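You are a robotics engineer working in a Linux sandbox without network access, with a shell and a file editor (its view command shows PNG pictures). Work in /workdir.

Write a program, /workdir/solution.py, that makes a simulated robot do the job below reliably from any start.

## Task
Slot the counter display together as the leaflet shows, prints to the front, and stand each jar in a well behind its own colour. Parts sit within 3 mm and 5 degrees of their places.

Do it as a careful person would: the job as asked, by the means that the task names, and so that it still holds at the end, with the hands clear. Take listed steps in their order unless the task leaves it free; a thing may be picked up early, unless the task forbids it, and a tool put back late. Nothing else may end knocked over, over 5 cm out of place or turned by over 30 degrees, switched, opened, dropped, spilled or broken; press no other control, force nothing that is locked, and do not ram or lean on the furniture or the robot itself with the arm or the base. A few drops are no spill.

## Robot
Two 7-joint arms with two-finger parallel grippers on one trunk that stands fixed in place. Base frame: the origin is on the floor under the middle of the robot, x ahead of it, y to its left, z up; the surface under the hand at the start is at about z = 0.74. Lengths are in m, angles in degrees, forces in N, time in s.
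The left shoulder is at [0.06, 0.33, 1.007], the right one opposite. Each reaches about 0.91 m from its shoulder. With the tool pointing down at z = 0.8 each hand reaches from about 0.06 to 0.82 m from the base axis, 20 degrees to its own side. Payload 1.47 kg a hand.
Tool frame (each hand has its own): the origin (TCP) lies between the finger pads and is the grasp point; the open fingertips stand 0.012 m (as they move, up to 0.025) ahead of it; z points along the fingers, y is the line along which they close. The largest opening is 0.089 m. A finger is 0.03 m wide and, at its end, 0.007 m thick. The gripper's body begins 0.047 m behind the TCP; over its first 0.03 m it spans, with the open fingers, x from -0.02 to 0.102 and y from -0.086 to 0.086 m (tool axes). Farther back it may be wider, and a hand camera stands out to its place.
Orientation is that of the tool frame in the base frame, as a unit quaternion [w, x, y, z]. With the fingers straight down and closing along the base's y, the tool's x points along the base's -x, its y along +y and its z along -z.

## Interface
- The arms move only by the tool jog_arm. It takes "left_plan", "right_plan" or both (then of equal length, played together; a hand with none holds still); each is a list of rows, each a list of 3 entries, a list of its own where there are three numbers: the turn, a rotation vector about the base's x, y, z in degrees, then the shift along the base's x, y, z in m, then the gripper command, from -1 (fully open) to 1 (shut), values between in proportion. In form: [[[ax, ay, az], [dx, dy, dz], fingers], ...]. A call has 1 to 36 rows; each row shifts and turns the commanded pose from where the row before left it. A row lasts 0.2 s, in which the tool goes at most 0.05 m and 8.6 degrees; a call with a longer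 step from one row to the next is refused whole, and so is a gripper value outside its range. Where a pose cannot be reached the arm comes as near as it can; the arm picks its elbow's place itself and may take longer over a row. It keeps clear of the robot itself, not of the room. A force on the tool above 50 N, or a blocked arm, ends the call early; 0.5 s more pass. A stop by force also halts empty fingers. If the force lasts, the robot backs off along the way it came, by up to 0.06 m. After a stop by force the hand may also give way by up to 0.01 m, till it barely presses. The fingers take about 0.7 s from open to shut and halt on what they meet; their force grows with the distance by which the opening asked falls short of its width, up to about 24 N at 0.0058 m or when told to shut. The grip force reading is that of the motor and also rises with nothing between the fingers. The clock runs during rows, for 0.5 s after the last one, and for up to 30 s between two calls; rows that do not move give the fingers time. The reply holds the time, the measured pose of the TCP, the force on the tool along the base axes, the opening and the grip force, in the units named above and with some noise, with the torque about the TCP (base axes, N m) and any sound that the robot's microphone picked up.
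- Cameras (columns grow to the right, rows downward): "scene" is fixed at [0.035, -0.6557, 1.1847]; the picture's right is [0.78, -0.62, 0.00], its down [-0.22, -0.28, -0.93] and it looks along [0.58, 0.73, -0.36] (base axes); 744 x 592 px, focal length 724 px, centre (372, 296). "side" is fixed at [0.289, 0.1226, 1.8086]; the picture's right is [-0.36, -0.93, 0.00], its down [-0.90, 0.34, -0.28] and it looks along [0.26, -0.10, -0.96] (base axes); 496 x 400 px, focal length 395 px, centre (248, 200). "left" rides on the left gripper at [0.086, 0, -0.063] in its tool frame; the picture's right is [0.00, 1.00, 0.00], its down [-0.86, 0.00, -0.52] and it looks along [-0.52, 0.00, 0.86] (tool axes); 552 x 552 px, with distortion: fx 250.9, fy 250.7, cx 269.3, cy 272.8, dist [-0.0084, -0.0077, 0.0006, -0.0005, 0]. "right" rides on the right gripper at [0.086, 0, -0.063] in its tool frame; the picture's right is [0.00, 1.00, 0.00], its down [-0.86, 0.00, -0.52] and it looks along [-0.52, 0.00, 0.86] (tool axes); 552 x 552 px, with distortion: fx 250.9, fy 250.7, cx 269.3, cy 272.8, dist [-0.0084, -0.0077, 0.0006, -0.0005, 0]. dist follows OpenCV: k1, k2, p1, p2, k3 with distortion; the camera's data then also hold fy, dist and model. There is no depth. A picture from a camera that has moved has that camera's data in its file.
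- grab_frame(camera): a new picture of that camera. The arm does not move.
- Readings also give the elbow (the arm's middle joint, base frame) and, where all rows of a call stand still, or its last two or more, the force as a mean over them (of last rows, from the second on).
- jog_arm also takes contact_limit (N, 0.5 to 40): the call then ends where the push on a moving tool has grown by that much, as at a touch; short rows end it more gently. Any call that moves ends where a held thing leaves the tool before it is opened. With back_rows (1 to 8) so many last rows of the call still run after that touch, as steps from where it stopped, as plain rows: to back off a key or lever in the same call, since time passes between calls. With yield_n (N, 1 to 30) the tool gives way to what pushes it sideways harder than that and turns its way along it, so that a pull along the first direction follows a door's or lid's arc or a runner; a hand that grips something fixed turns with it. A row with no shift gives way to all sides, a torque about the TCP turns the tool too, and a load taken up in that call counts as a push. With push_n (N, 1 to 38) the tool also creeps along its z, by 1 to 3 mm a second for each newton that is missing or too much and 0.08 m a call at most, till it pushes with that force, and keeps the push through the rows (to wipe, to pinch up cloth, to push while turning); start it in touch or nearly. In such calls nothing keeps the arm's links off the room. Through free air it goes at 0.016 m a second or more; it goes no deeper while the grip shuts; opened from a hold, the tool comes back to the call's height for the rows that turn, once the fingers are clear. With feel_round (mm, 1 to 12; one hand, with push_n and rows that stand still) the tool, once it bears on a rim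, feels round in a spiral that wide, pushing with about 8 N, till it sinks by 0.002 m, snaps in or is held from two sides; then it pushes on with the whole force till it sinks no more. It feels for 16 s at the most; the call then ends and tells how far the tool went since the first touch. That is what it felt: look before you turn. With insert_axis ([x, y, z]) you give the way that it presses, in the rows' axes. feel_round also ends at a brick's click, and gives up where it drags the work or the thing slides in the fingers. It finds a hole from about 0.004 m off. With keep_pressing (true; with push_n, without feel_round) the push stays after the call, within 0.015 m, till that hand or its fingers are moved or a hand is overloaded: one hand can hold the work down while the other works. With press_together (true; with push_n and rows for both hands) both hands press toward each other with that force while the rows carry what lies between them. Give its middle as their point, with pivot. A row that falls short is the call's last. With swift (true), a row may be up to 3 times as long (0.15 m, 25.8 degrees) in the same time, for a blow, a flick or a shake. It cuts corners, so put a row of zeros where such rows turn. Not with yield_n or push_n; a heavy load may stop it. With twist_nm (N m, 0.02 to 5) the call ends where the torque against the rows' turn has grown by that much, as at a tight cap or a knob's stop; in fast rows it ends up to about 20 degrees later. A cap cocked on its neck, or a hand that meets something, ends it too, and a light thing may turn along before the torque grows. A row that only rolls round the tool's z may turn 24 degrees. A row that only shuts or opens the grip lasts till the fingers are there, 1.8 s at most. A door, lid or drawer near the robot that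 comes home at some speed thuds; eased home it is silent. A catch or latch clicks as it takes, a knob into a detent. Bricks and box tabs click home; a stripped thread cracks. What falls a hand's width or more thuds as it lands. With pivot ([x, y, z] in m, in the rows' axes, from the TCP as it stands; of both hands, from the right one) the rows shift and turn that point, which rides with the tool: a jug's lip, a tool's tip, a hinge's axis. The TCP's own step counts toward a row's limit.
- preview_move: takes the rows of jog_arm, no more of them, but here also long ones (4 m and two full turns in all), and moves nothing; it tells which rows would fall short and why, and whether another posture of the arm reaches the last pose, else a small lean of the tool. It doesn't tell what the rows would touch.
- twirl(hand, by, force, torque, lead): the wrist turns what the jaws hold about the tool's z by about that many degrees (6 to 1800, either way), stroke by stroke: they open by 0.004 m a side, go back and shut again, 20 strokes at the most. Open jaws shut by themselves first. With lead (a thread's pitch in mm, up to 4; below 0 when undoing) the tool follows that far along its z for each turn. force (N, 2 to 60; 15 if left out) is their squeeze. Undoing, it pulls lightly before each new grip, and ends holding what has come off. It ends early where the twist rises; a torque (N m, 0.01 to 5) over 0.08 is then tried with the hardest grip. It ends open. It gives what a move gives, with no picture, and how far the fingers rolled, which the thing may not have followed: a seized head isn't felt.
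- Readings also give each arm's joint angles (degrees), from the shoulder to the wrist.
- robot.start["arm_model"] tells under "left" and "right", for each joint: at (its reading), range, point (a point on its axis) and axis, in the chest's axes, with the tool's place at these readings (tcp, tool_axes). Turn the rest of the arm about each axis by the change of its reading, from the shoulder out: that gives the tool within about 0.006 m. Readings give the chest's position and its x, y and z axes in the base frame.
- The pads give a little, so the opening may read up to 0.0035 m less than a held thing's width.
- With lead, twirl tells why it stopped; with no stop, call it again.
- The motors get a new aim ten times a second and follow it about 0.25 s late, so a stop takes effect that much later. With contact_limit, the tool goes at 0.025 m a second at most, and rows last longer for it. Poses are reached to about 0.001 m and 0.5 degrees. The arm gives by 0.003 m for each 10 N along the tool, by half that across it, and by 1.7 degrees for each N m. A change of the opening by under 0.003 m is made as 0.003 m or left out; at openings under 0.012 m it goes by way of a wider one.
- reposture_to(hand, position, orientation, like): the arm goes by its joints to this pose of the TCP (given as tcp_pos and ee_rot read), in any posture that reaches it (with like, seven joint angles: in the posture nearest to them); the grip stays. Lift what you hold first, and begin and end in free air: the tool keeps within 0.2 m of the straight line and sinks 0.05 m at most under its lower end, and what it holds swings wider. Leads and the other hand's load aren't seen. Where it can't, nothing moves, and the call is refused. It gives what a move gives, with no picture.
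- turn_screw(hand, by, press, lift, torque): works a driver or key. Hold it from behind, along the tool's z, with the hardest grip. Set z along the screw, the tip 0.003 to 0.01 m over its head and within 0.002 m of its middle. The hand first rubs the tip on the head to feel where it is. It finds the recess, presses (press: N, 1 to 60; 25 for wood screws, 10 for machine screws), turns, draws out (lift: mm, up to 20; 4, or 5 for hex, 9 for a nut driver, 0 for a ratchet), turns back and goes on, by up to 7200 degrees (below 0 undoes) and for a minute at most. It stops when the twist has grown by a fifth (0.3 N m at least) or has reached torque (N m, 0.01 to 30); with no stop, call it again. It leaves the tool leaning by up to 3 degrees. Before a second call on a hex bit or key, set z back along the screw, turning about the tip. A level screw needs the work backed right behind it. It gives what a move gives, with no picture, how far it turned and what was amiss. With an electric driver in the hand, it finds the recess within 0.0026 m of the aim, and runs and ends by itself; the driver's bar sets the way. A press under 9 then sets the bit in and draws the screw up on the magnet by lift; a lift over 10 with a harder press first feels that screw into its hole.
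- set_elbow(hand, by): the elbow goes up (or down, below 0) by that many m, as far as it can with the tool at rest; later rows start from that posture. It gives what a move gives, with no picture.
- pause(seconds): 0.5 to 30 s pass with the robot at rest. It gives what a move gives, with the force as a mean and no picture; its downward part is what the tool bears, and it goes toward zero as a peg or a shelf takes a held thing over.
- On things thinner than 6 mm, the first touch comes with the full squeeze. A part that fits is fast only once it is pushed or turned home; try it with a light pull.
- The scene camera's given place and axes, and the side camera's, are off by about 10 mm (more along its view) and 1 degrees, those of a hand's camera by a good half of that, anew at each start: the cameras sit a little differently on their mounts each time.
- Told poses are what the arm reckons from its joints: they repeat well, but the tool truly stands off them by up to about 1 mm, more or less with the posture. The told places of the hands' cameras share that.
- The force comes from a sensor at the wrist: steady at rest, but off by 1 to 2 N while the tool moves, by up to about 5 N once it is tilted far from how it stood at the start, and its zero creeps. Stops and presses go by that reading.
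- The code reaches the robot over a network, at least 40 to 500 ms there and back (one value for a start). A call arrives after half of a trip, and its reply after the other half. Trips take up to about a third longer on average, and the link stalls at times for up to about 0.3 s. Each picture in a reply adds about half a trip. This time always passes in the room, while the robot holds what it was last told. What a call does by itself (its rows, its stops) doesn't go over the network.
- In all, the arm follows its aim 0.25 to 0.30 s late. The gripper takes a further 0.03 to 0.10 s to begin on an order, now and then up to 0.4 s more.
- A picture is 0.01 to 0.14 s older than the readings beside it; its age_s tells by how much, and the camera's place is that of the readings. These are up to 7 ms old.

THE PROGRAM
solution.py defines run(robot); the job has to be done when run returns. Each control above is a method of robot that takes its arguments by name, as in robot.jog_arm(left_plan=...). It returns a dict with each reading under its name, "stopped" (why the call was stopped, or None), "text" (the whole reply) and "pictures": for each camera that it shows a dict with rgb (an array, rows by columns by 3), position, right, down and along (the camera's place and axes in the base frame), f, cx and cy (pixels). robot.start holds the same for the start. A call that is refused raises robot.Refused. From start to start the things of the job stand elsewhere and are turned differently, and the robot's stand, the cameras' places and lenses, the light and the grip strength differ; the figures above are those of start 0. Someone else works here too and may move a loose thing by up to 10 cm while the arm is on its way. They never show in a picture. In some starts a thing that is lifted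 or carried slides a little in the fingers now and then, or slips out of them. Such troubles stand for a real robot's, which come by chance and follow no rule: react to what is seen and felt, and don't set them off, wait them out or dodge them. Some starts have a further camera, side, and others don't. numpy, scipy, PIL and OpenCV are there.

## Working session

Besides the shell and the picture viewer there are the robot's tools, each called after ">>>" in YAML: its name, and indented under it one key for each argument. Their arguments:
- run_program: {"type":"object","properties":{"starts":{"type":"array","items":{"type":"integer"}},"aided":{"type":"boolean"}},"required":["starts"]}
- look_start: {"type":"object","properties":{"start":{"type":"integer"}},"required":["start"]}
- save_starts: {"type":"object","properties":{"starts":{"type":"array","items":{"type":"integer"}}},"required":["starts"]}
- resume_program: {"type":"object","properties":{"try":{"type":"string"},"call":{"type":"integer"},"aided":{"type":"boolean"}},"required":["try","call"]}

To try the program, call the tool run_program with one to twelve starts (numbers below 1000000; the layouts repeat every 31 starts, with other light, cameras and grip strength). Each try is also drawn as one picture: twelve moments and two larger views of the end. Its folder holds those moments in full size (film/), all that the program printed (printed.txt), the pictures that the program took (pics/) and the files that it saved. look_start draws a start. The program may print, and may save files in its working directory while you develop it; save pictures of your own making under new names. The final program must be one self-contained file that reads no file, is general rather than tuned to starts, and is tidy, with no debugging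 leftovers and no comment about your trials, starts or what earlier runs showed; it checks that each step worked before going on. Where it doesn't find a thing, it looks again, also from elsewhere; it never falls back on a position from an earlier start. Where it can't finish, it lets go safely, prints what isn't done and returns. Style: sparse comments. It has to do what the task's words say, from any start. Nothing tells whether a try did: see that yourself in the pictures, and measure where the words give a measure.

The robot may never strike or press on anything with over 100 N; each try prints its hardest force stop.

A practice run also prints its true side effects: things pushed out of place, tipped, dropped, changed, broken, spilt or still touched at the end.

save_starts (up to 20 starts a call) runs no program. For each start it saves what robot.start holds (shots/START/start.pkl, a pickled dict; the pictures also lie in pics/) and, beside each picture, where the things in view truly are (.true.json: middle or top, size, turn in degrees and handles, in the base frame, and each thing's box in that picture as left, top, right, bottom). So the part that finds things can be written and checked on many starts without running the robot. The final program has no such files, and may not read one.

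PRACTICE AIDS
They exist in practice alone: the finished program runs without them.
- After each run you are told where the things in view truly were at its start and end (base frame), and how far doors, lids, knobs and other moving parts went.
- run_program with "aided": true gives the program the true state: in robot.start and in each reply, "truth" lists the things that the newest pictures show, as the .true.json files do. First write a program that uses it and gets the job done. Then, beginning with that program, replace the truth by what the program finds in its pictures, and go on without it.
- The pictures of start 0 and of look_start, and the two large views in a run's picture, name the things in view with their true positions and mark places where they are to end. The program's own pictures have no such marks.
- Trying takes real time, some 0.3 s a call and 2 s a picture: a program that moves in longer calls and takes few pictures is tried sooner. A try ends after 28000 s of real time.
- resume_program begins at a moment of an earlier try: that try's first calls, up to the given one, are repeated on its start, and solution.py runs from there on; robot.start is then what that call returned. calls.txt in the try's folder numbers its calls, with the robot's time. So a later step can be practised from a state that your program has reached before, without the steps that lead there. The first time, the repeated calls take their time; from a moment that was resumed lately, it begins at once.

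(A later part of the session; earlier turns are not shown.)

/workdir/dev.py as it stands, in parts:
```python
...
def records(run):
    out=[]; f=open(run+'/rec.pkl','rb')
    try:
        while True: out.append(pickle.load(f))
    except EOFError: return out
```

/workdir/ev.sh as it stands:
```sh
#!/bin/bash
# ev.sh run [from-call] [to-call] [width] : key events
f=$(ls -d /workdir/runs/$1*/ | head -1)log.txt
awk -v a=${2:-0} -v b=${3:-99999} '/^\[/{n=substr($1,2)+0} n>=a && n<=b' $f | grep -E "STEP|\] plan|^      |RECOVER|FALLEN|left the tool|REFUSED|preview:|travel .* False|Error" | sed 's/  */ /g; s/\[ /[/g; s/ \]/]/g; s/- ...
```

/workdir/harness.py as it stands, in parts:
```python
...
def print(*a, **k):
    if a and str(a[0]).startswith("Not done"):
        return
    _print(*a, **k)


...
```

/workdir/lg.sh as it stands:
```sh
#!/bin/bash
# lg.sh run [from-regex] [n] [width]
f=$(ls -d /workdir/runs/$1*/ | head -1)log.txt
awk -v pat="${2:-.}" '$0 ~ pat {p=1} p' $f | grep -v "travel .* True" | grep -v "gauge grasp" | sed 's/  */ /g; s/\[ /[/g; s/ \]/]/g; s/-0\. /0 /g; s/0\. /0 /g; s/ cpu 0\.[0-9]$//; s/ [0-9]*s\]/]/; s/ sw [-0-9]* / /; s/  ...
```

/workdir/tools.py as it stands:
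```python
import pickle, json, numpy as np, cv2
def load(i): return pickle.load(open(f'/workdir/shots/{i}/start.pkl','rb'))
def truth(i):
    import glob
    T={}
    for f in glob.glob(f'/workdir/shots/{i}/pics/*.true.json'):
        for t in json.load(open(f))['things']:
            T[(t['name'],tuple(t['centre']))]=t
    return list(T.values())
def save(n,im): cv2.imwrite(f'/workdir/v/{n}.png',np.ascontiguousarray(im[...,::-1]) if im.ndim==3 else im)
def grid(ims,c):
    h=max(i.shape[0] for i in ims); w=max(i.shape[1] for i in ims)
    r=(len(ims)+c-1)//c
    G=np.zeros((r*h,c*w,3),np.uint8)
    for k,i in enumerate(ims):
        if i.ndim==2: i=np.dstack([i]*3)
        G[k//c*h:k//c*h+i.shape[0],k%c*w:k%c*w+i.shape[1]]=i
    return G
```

View /workdir/v/g.png

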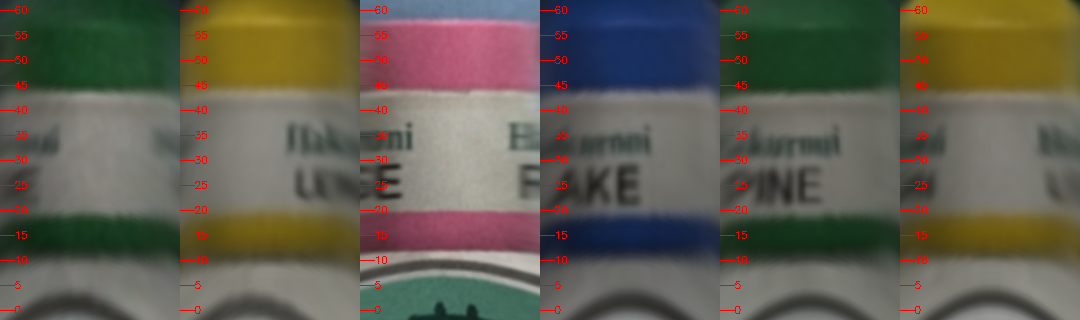

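```bash
cd /workdir && ./lg.sh 019_start0 "^.520.*plan" 34 170 | tail -30; ./ev.sh 019_start4 330 560 190; ./ev.sh 019_start15 330 400 150;  ./ev.sh 019_start15 830 960 150
```

```text
[524] fit [524] lemon 0.67/86 [-1.7 -0.8 0.8 0 0 -0.]
[524] fit [524] lemon 0.97/70
[525] jog r n12 c6 [582.9 -272.3 818.8] F [1. -0.2 1.3] w58.4 J7 -112 
[526] fit [526] lemon 0.69/72 [-0.6 -0.8 0.1 0 0 0.]
[527] jog r n2 [583.1 -272.5 819.2] F [0.5 0 3.8] w36.3 J7 -112 
[528] jog r n5 c15 [582.9 -272.8 838.8] F [1. -0.2 0.5] w36.3 J7 -112 
[530] jog r n19 [650 -105.1 953.1] F [-0.4 0.1 -0.1] w36.3 J7 17 
[532] jog r n16 [649.8 91.6 952.5] F [-0.3 -0.3 -0.2] w36.3 J7 33 
[534] jog l n23 [497.3 92.4 893.7] F [-6. -0.6 -2.2] w12.9 J7 153 
[534] post eye [-202.7 1.3 141.9]
[536] fit [535, 536] back 0.91/102 [-0.7 0.1 0.2 0 0.2 0.]; lemon 0.56/62 [0.9 -0.5 -2.3 0 -0.3 -0.]
[536] fit [535, 536] back 0.91/102 [-0.7 0.1 0.2 0 0.2 0.]; lemon 0.56/63 [7.4 -0.4 -1.7 0 -3. -0.]
[537] jog r n9 c5 [650.5 90.4 936.7] F [-0.7 0.2 0.1] w36.3 J7 25 
[539] fit [538, 539] lemon 0.62/68 [0 -0.1 -0.1 0 0 -0.]
[539] fit [538, 539] lemon 0.63/63 [8.9 -0.1 -1.9 0 -4.7 -0.]
[540] jog r n16 c5 [651. 90.9 927.8] F [0.2 -0.2 0.9] w36.3 J7 25 stopped in row 14 (right hand): the force on the tool changed by as much as was asked; the commanded pos
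[542] fit [541, 542] lemon 0.63/67 [-0.9 -0.1 0.3 0 0 -0.]
[542] fit [541, 542] lemon 0.62/68 [9.8 -0.3 -1.5 0 -6.1 -0.]
[542] misfit 0.4 0.1 8.6 [-0.3 0.2 8.6 -0.1 0 0.2] at [654.3 91.6 856.9 0 -0.1 15.9]
[543] jog r n3 [651.3 90.5 936.4] F [-0.2 0.2 -0.3] w36.3 J7 25 
[545] fit [544, 545] lemon 0.65/69 [0.6 0.2 -0.3 0 -0.7 -0.]
[545] fit [544, 545] lemon 0.59/68 [9.1 -0.1 -2.3 0 -4.9 -0.]
[546] jog r n16 c5 [651.6 90.6 927.9] F [-0.5 0.6 1.1] w36.3 J7 25 stopped in row 14 (right hand): the force on the tool changed by as much as was asked; the commanded po
[548] fit [547, 548] lemon 0.65/68 [-0.4 -0.1 0.6 0 0.1 -0.]
[548] fit [547, 548] lemon 0.67/69 [8.5 -0.2 -1.9 0 -4. -0.]
[548] misfit 0.4 0.4 9.1 [-0.3 -0.3 9. -0.3 -0.1 -0.1] at [654.5 90.9 857.3 -0.2 -0.2 15.6]
[549] jog r n3 [651.3 90.5 935.7] F [-0.3 0 -0.1] w36.3 J7 25 
[551] fit [550, 551] lemon 0.68/69 [0.6 0.2 -0.4 0 0 0.]
[551] fit [550, 551] lemon 0.65/68 [8.6 0 -1.1 0 -6.1 -0.]
[552] jog r n16 c5 [652.5 91.2 928.] F [0 -0.1 1.2] w36.3 J7 25 stopped in row 13 (right hand): the force on the tool changed by as much as was asked; the commanded pose 
[337] STEP 9 lemon jar in the upper deck
[337] plan thing [660 -398.7 748.6 -0.1 0.2 -0.]
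 right c7.0 w36 tip [2.1 0 44.9] z [0.3 0 -1.] y [0 -1. -0.] take w58 [0 0 45.] put h6.0 [0 0 8.]
[350] jog r n19 [685.6 -275.6 930.6] F [-1. -0.6 0.2] w0.0 J7 -17 INJECTED: the held thing left the tool
[350] RECOVER Trouble('the right hand was stopped on its way')
[372] FALLEN lemon [720.6 -300.8 768.1] tilt 90 true [([590, -400, 777], 0), ([722, -301, 767], 90)]
[372] plan thing [693.4 -309.3 768.2 -17.6 88.6 9.6]
 right c3.4 w36 tip [9.5 0 20.5] z [1. 0 0.] y [0 1. 0.] take w58 [0 0 15.] meet [513.4 -26.6 866.1 -6.5 75.6 75.9]
 left c3.8 w36 tip [4.1 0 44.9] z [0.5 0 -0.9] y [0 1. 0.] take w58 [0 0 -75.] put h3.0 [0 0 16.]
[418] STEP 10 rose jar in the upper deck
[418] plan thing [659.7 -318.5 748.5 -0.1 0.1 -0.]
 right c5.7 w36 tip [2.1 0 44.9] z [0.3 0 -1.] y [0 1. 0.] take w58 [0 0 -45.] put h6.0 [0 0 8.]
[423] REFUSED reposture_to it found no way there; nothing moved
[423] travel right False
[423] RECOVER Trouble('there is no way to it')
[423] plan thing [519.9 -238.7 748.5 -0.1 0.3 -0.]
 left c7.5 w36 tip [4.1 0 44.9] z [0.5 0 -0.9] y [0 1. 0.] take w58 [0 0 0.] put h3.0 [0 0 16.]
[444] FALLEN rose [596.5 -284.7 769.7] tilt 88 true [([598, -285, 767], 90), ([660, -320, 777], 0)]
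[444] plan thing [569.4 -275.9 769. 17.9 86.9 -10.1]
 right c4.8 w36 tip [9.5 0 -11.5] z [1. 0 0.] y [0 1. 0.] take w58 [0 0 -15.] meet [595.9 64.1 875.7 -62.1 57.2 38.8]
 left c3.9 w36 tip [4.1 0 44.9] z [0.5 0 -0.9] y [0 1. 0.] take w58 [0 0 0.] put h3.0 [0 0 16.]
[480] FALLEN rose [601.1 -286.2 768.] tilt 87 true [([602, -287, 767], 90), ([660, -320, 777], 0)]
[480] RECOVER Trouble('it could not be gripped')
[480] plan thing [574.8 -275.3 766.7 22. 84.8 -12.8]
 right c6.4 w36 tip [9.5 0 -11.5] z [1. 0 0.] y [0 -1. 0.] take w58 [0 0 -15.] meet [590.7 -177.2 863.7 -2.8 44.7 81.6]
 left c3.9 w36 tip [4.1 0 44.9] z [0.5 0 -0.9] y [0 1. 0.] take w58 [0 0 -90.] put h3.0 [0 0 16.]
[510] FALLEN rose [607.8 -283.8 768.4] tilt 88 true [([609, -285, 767], 90), ([660, -320, 777], 0)]
[510] RECOVER Trouble('it could not be gripped')
[510] plan thing [584.4 -267.6 767.5 33.5 82.2 -19.9]
 right c9.9 w36 tip [9.5 0 -11.5] z [1. 0 0.] y [0 1. 0.] take w58 [0 0 -15.] meet [595.9 64.1 875.7 -62.1 57.2 38.8]
 left c3.9 w36 tip [4.1 0 44.9] z [0.5 0 -0.9] y [0 1. 0.] take w58 [0 0 0.] put h3.0 [0 0 16.]
[543] FALLEN rose [609.9 -286.1 768.9] tilt 87 true [([611, -287, 767], 90), ([660, -320, 777], 0)]
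[543] RECOVER Trouble('it could not be gripped')
[543] STEP 10 lake jar in the upper deck
[543] plan thing [730 -398.6 748.5 0 0.1 -0.]
 right c4.3 w36 tip [2.1 0 34.9] z [0.3 0 -1.] y [0 -1. -0.] take w58 [0 0 30.] put h0.0 [0 0 0.]
[554] jog r n15 [708.9 -270.2 904.7] F [-0.8 0 -0.1] w0.0 J7 -6 INJECTED: the held thing left the tool
[554] RECOVER Trouble('the right hand was stopped on its way')
[336] jog r n11 [611.1 -195.9 900.4] F [0.7 -0.5 0.4] w0.0 J7 -133 INJECTED: the held thing left the tool
[336] RECOVER Trouble('the right hand was stopped on its way')
[361] FALLEN pine [625.5 -268.4 766.7] tilt 91 true [([625, -269, 767], 90), ([490, -270, 777], 0)]
[361] plan thing [622.3 -240.1 767.4 73.4 61.3 -51.7]
 right c8.4 w36 tip [7. 0 34.9] z [0.9 0 -0.5] y [0 1. 0.] take w48 [0 0 -15.] put h0.0 [0 0 -8.]
[386] STEP 9 lemon jar in the upper deck
[386] plan thing [549.1 -327.4 748.4 0 0 0.1]
 right c7.7 w36 tip [2.1 0 44.9] z [0.3 0 -1.] y [0 -1. -0.] take w58 [0 0 45.] put h3.0 [0 0 16.]
[386] RECOVER Trouble('the left hand finds no way out')
[386] plan thing [549.1 -327.4 748.4 0 0 0.1]
 right c10.0 w36 tip [4.1 0 44.9] z [0.5 0 -0.9] y [0 1. 0.] take w48 [0 0 -105.] put h3.0 [0 0 16.]
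[386] RECOVER Trouble('the left hand finds no way out')
[386] plan thing [489. -333.4 748.4 0 0.2 0.1]
 left c11.3 w36 tip [4.1 0 44.9] z [0.5 0 -0.9] y [0 1. 0.] take w48 [0 0 -15.] put h3.0 [0 0 16.]
[840] jog r n9 [546.5 -218.6 871.1] F [1.7 -0.4 -1.] w0.0 J7 -148 INJECTED: the held thing left the tool
[840] RECOVER Trouble('the right hand was stopped on its way')
[865] FALLEN rose [596.7 -281. 768.8] tilt 87 true [([606, -12, 876], 0), ([597, -281, 767], 90)]
[865] plan thing [572.5 -265.9 767.7 31. 82.8 -18.3]
 right c15.8 w36 tip [7.9 0 41.] z [1. 0 -0.3] y [0 1. 0.] take w58 [0 0 -15.] put h0.0 [0 0 16.]
[874] travel right False
[874] RECOVER Trouble('there is no way to its place')
[903] FALLEN rose [596.6 -281.6 767.5] tilt 87 true [([606, -12, 876], 0), ([597, -282, 767], 90)]
[903] plan thing [572.6 -266.3 766.3 31.2 82.4 -18.6]
 right c18.9 w36 tip [7.9 0 41.] z [1. 0 -0.3] y [0 -1. -0.] take w58 [0 0 0.] put h0.0 [0 0 16.]
[918] travel right False
[918] RECOVER Trouble('there is no way to its place')
[944] FALLEN rose [595.8 -282.6 767.9] tilt 87 true [([606, -12, 876], 0), ([596, -283, 767], 90)]
[944] plan thing [571.7 -267.4 766.8 31.1 82.7 -18.4]
 right c6.2 w36 tip [4.7 0 21.5] z [1. 0 0.3] y [0 -1. 0.] take w58 [0 0 -15.] meet [500.4 131.7 869.6 -57.9 57.9 75.8]
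 left c3.5 w36 tip [0 0 44.9] z [0 0 -1.] y [0 1. 0.] take w58 [0 0 0.] put h6.0 [0 0 0.]
```

```bash
cd /workdir && for r in runs/019*; do echo "$r picks $(grep -c ' c15 ' $r/log.txt) natural $(grep 'left the tool' $r/log.txt | grep -vc INJ)"; done; ./ev.sh 019_start6 150 800 130 | grep -E "STEP|left the|FALLEN|RECOVER.*(not|no )" ; ./ev.sh 019_start15 520 570 150 | head; python3 - <<'EOF'
from dev import *
for k,(name,a,r) in enumerate(records('runs/019_start4'),1):
    if name=='grab_frame' and 330<k<430 and r.get('truth'):
        print(k,[(np.round(np.array(x['centre'])*1e3).astype(int).tolist(),x.get('tilt')) for x in r['truth'] if 'rose' in x['name'] and x['centre'][0]<.64],end=' ')
EOF
```

```text
runs/019_start0 picks 28 natural 2
runs/019_start1 picks 19 natural 0
runs/019_start15 picks 21 natural 0
runs/019_start17 picks 8 natural 0
runs/019_start4 picks 20 natural 0
runs/019_start5 picks 8 natural 0
runs/019_start6 picks 23 natural 4
runs/019_start9 picks 20 natural 1
[168] STEP 3 upper deck
[180] jog l n28 [541.5 305.4 831.6] F [0.1 0.4 0.] w0.0 J7 -81 stopped in row 6 (left hand): the held thing left the tool; the com
[205] FALLEN deck [526.5 329.1 756.8] tilt 1 true [([526, 329, 756], 0), ([632, 66, 806], 0)]
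[232] STEP 4 back board
[260] STEP 5 riser
[286] STEP 6 front board
[300] jog l n23 [590.1 139.9 896.5] F [0.6 0.2 0.6] w0.0 J7 -50 INJECTED: the held thing left the tool
[325] FALLEN front [545.3 184. 753.2] tilt 90 true [([545, 184, 751], 90)]
[371] STEP 7 header
[387] jog l n29 [680.8 212.4 987.9] F [0.7 0.3 0.5] w0.0 J7 -106 INJECTED: the held thing left the tool
[412] FALLEN header [572.4 252.3 765.3] tilt 89 true [([572, 252, 764], 90)]
[452] STEP 8 pine jar in the upper deck
[465] jog r n32 [608.8 -46.8 889.9] F [1.2 -1.5 -0.3] w0.0 J7 -91 INJECTED: the held thing left the tool
[490] FALLEN pine [560.8 -95.6 767.2] tilt 89 true [([726, -201, 777], 0), ([561, -96, 767], 90)]
[500] jog r n16 [580.2 -106.8 844.] F [-0.7 -0.7 0.6] w0.0 J7 30 stopped in row 7 (right hand): the held thing left the tool; the 
[522] FALLEN pine [584.4 -96.7 767.9] tilt 88 true [([726, -201, 777], 0), ([585, -97, 767], 90)]
[564] STEP 9 lemon jar in the upper deck
[594] STEP 10 rose jar in the upper deck
[624] STEP 11 lake jar in the upper deck
[657] STEP 12 pine jar in the lower deck
[685] STEP 13 lemon jar in the lower deck
[697] jog r n18 [629.9 -125.8 906.3] F [0.3 -0.9 -0.1] w0.0 J7 -148 stopped in row 17 (right hand): the held thing left the tool; 
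[722] FALLEN lemon [685. -152. 767.7] tilt 89 true [([706, 93, 876], 0), ([687, -152, 767], 90)]
[764] STEP 14 rose jar in the lower deck
[774] jog r n5 c15 [658.4 -219.1 838.9] F [0 -1.1 -0.3] w0.0 J7 -160 stopped in row 5 (right hand): the held thing left the tool; 
[774] RECOVER Trouble('it does not lift')
[799] FALLEN rose [658.2 -218.5 778.7] tilt 2 true [([706, 40, 876], 0), ([660, -219, 777], 0)]
[522] STEP 12 pine jar in the lower deck
[522] plan thing [490 -269.5 748.9 -0.1 0 0.1]
 right c2.7 w36 tip [0 0 34.9] z [0 0 -1.] y [0 1. 0.] take w58 [0 0 -15.] put h0.0 [0 0 8.]
[535] jog r n9 [527.2 -167.8 890.7] F [0.9 -0.5 0.4] w0.0 J7 -164 INJECTED: the held thing left the tool heard: thud
[535] RECOVER Trouble('the right hand was stopped on its way')
[560] FALLEN pine NONE true [([604, 93, 876], 0), ([208, -168, 18], 90)]
332 [([520, -240, 777], 0)] 333 [([520, -240, 777], 0)] 336 [([520, -240, 777], 0)] 337 [([520, -240, 777], 0)] 343 [([520, -240, 777], 0)] 345 [([520, -240, 777], 0)] 353 [([520, -240, 777], 0)] 356 [([520, -240, 777], 0)] 359 [([520, -240, 777], 0)] 362 [([520, -240, 777], 0)] 365 [([520, -240, 777], 0)] 371 [([520, -240, 777], 0)] 379 [([520, -240, 777], 0)] 381 [([520, -240, 777], 0)] 391 [([520, -240, 777], 0)] 392 [([520, -240, 777], 0)] 394 [([520, -240, 777], 0)] 395 [([520, -240, 777], 0)] 406 [([520, -240, 777], 0)] 407 [([520, -240, 777], 0)] 409 [([520, -240, 777], 0)] 410 [([520, -240, 777], 0)] 412 [([520, -240, 777], 0)] 413 [([520, -240, 777], 0)] 416 [([520, -240, 777], 0)] 417 [([520, -240, 777], 0)] 425 [([598, -285, 767], 90)] 
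```

```bash
cd /workdir && wc -l src/*.py harness.py && cat cfg.json
```

```text
   245 src/a_shapes.py
   415 src/b_vision.py
   296 src/c_motion.py
   295 src/d_grasps.py
   290 src/e_cell.py
   318 src/f_job.py
   260 harness.py
  2119 total
{"drop": {"5":[], "17":[], "0":[0,1,9], "1":[1,3,12], "6":[6,7,8], "15":[8,10,12,14], "4":[9,11,13,15], "9":[2,8,13]}}
```

```bash
cd /workdir && cat src/a_shapes.py
```

```text
"""Slots the counter display together and stocks it. Lengths are in mm, angles in degrees."""
import collections
import contextlib
import functools
import itertools
from collections import namedtuple

import cv2
import numpy as np
from scipy import ndimage
from scipy.spatial.transform import Rotation

X, Y, Z = np.eye(3)
DARK, PRINT, WHITE = range(3)
HUES = {"pine": 138, "lemon": 50, "rose": 330, "lake": 222}
CROSS_BOARDS = ("back", "header", "riser", "front")
TABLE = 740.0
BASE_THICK, GROOVE_DEPTH, SPAN = 20.0, 14.0, 110.0
DECK_THICK, WELL_DEPTH, WELLS = 15.0, 11.0, (78.0, 26.0, -26.0, -78.0)
JAR_RADIUS, JAR_HEIGHT, JAR_BAND, JAR_CAP = 18.0, 57.0, (11.5, 19.7), 44.3


class Trouble(Exception):
    """A step did not work out."""


def pose(p=(0, 0, 0), turn=(0, 0, 0)):
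    T = np.eye(4)
    T[:3, :3] = cv2.Rodrigues(np.radians(np.array(turn, float)))[0]
    T[:3, 3] = p
    return T


def inv(T):
    return np.linalg.inv(T)


def apply(T, points):
    return np.asarray(points, float) @ T[:3, :3].T + T[:3, 3]


def shifted(T, d):
    return pose(d) @ T


def turn_of(R):
    return Rotation.from_matrix(R[:3, :3]).as_rotvec(degrees=True)


def offset(A, B):
    """Shift and turn, in A's axes, that lead from A to B."""
    D = inv(A) @ B
    return np.r_[D[:3, 3], turn_of(D)]


def unit(v):
    return v / np.maximum(np.linalg.norm(v, axis=-1, keepdims=True), 1e-9)


def facing(p, z, y):
    """The frame at p with this z, and its y as near to the given one as can be."""
    T = pose(p)
    T[:3, 2] = unit(np.array(z, float))
    T[:3, 0] = unit(np.cross(y, T[:3, 2]))
    T[:3, 1] = np.cross(T[:3, 2], T[:3, 0])
    return T


def gap(A, B):
    """Distance and angle between two poses."""
    d = offset(A, B)
    return np.linalg.norm(d[:3]), np.linalg.norm(d[3:])


def box(x, y, z, frame=np.eye(4)):
    lo, hi = np.sort([x, y, z], axis=1).T
    return frame @ pose((lo + hi) / 2), (hi - lo) / 2


def mirrored(half):
    return half + [(-u, v) for u, v in half[::-1]]


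def rectangle(u, v, du, dv):
    return [(u - du, v - dv), (u + du, v - dv), (u + du, v + dv), (u - du, v + dv)]


def circle(u, v, r, n=28):
    return [(u + r * np.cos(a), v + r * np.sin(a)) for a in np.arange(n) * 2 * np.pi / n]


def skin(boxes, step):
    """Points on the surfaces of boxes."""
    points = []
    for T, half in boxes:
        axes = [np.linspace(-h, h, int(np.ceil(2 * h / step)) + 1) for h in half]
        grid = np.stack(np.meshgrid(*axes), -1).reshape(-1, 3)
        points.append(apply(T, grid[(np.abs(grid) >= half - 1e-6).any(1)]))
    return np.vstack(points)


class Shape:
    """Edges to look for, each between two faces, and boxes that fill the solid."""

    def __init__(self, boxes):
        self.boxes = boxes
        self.points = skin(boxes, 9)
        self.middle = np.average([T[:3, 3] for T, _ in boxes], 0, [half.prod() for _, half in boxes])
        self.rows, self.long_edges = np.zeros((0, 22)), []

    def edge(self, a, b, face_a, face_b):
        """A face is (normal, direction into it, tone, width)."""
        length = np.linalg.norm(b - a)
        n = max(2, int(length / 4))
        faces = np.hstack([*face_a, *face_b])
        rows = [np.r_[a + (b - a) * (k + 0.7) / (n + 0.4), (b - a) / length, faces] for k in range(n)]
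        self.rows = np.vstack([self.rows, rows])
        if length > 120:
            self.long_edges.append(facing((a + b) / 2, b - a, face_a[0]))

    def prism(self, outline, u, v, depth, tones, wall=WHITE, flat=False):
        """The outline runs anticlockwise round the solid in (u, v) and is drawn out along u x v."""
        w = np.cross(u, v)
        corners = [a * u + b * v for a, b in outline]
        thick = depth[1] - depth[0]
        sides = []
        for a, b in zip(corners, corners[1:] + corners[:1]):
            along, length = unit(b - a), np.linalg.norm(b - a)
            normal = np.cross(along, w)
            sides.append((a, along, normal, length))
            for d, sign, cap in zip(depth, (-1, 1), tones):
                if cap is None or length < 4.5 and len(corners) < 28:
                    continue
                other = (sign * w, normal, wall, 10) if flat else (normal, -sign * w, wall, thick)
                self.edge(a + d * w, b + d * w, (sign * w, -normal, cap, 10), other)
        for (_, t0, n0, l0), (a, t1, n1, l1) in zip(sides[-1:] + sides, sides):
            if not flat and None not in tones and t0 @ t1 < 0.9:
                self.edge(a + depth[0] * w, a + depth[1] * w, (n0, -t0, wall, l0), (n1, t1, wall, l1))
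        return self


def base_shape():
    shape = Shape([box((-93.3, 96.7), (-130, 130), (-BASE_THICK, 0))])
    shape.prism(rectangle(1.7, 0, 95, 130), X, Y, (-BASE_THICK, 0), (None, PRINT), DARK)
    for y in (SPAN, -SPAN):
        shape.prism(rectangle(0, y, 86.1, 4)[::-1], X, Y, (-GROOVE_DEPTH, 0), (None, PRINT), DARK)
    shape.prism([(-47.1, -11), (-47.1, 11), (-61.8, 0)], X, Y, (0, 0), (None, WHITE), PRINT, flat=True)
    return shape


def side_shape():
    outline = [(-84, 0), (84, 0), (84, 134), (73.5, 134), (71, 131.5), (71, 54), (65, 54), (65, 86.5),
               (62.5, 89), (47, 89), (47, 99), (44, 102), (26, 102), (23, 99), (23, 89), (7.5, 89),
               (5, 86.5), (5, 54), (-1, 54), (-1, 86.5), (-3.5, 89), (-11, 89), (-11, 44), (-26.5, 44),
               (-26.5, 54), (-29.5, 57), (-47.5, 57), (-50.5, 54), (-50.5, 44), (-65, 44), (-67.5, 41.5),
               (-67.5, 28.5), (-73.5, 28.5), (-73.5, 41.5), (-76, 44), (-84, 44)]
    columns = [(-84, 84, 28.5), (-84, -73.5, 44), (-67.5, 84, 44), (-50.5, -26.5, 57), (-11, 84, 54),
               (-11, -1, 89), (5, 65, 89), (23, 47, 102), (71, 84, 134)]
    shape = Shape([box((a, b), (-2.5, 2.5), (0, top)) for a, b, top in columns])
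    return shape.prism(outline, X, Z, (-2.5, 2.5), (PRINT, PRINT))


def cross_shape(height, slot, face=PRINT, ear=0):
    half = [(104.5, 0), (107, 2.5), (107, slot), (113, slot), (113, 2.5), (115.5, 0), (125, 0), (125, height + ear)]
    spans = [(-107, 107, 0, height), (-125, 125, slot, height), (113, 125, 0, height), (-125, -113, 0, height)]
    if ear:
        half += [(105, height + ear), (101, height + ear - 4), (101, height)]
        spans += [(101, 125, height, height + ear), (-125, -101, height, height + ear)]
    shape = Shape([box((-2.5, 2.5), (a, b), (lo, hi)) for a, b, lo, hi in spans])
    shape.prism(mirrored(half), Y, Z, (-2.5, 2.5), (face, WHITE))
    if face == WHITE:
        for y in WELLS:
            shape.prism(rectangle(y, 21.5, 23, 13.5)[::-1], Y, Z, (-2.5, -2.5), (WHITE, None), PRINT, flat=True)
    return shape


def arch(y):
    return 91 - 20 * (y / 100) ** 2


def header_shape():
    boxes = [box((-2.5, 2.5), (y - 10, y + 10), (16, arch(abs(y) + 2) - 0.5)) for y in range(-90, 91, 20)]
    boxes += [box((x, 2 * x), (y - 9, y + 9), (0, 26)) for x in (-3, 3) for y in (-61, 61)]
    outline = [(-100, 16), (100, 16)] + [(y, arch(y)) for y in range(100, -101, -20)]
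    shape = Shape(boxes).prism(outline, Y, Z, (-2.5, 2.5), (PRINT, WHITE))
    for y in (-61, 61):
        shape.prism(rectangle(y, 13, 9, 13), Y, Z, (-6, -6), (WHITE, None), PRINT, flat=True)
    return shape


def deck_shape():
    shape = Shape([box((-27, 27), (-125, 125), (0, DECK_THICK))])
    shape.prism(rectangle(0, 0, 27, 125), X, Y, (0, DECK_THICK), (WHITE, WHITE))
    for y in (SPAN, -SPAN):
        shape.prism(rectangle(0, y, 12.8, 3.3)[::-1], X, Y, (0, DECK_THICK), (WHITE, WHITE), DARK, flat=True)
    for y in WELLS:
        shape.prism(circle(0, y, 19.7, 14)[::-1], X, Y, (0, DECK_THICK), (None, WHITE), DARK, flat=True)
    return shape


def jar_shape():
    c, s = JAR_RADIUS * np.cos(np.pi / 8), JAR_RADIUS * np.sin(np.pi / 8)
    return Shape([box((-c, c), (-s, s), (0, JAR_HEIGHT), pose(turn=(0, 0, a))) for a in (0, 45, 90, 135)])


def finger_reach(opening):
    """How far the fingertips stand ahead of the TCP."""
    return 24.7 - 13 * (max(0.0, opening - 30) / 59) ** 2


def gripper_boxes(opening):
    """The hand in its tool frame; the camera comes last."""
    tip, gap = finger_reach(opening), opening / 2
    knuckle = np.array([np.interp(opening, (0, 44, 89), v) for v in ((54, 73, 87), (-36, -47, -66))])
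    boxes = [box((-23, 23), (-55, 55), (-43, -70)), box((-32, 32), (-54, 54), (-70, -110)),
             box((-38, 38), (-50, 50), (-110, -175)), box((-42, 42), (-42, 42), (-175, -280)),
             box((-61, -32), (-22, 22), (-80, -118))]
    for s in (1, -1):
        boxes += [box((-16, 16), (s * gap, s * (gap + 7)), (tip, tip - 12)),
                  box((-16, 16), (s * gap, s * (gap + 14)), (tip - 12, tip - 40)),
                  box((-15, 15), (s * (gap + 1), s * (gap + 18)), (tip - 40, -45))]
        joint = np.array([gap + 17, tip - 38])
        d = knuckle - joint
        frame = pose((0, s * joint[0], joint[1]), (np.degrees(np.arctan2(d[1], s * d[0])), 0, 0))
        boxes += [box((-8, 8), (0, np.linalg.norm(d)), (0, -12 * s), frame),
                  box((-8, 8), (s * 40, s * knuckle[0]), (knuckle[1], knuckle[1] - 10))]
    return boxes + [box((-14, 14), (-14, 14), (2, -26), pose((86, 0, -63), (0, -31, 0)))]


SHAPES = {"base": base_shape(), "side": side_shape(), "deck": deck_shape(), "header": header_shape(),
          "back": cross_shape(153.5, 40, ear=11.5), "riser": cross_shape(89, 40),
          "front": cross_shape(44, 14.5, WHITE), "jar": jar_shape()}


class Thing:
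    def __init__(self, kind, T, colour=None):
        self.kind, self.T, self.colour = kind, T, colour
        self.shape = SHAPES[kind]
        self.places, self.placed = [], False

    def boxes(self):
        return [(self.T @ T, half) for T, half in self.shape.boxes]

    def upright(self):
        return self.T[2, 2] > np.cos(np.radians(6))
```

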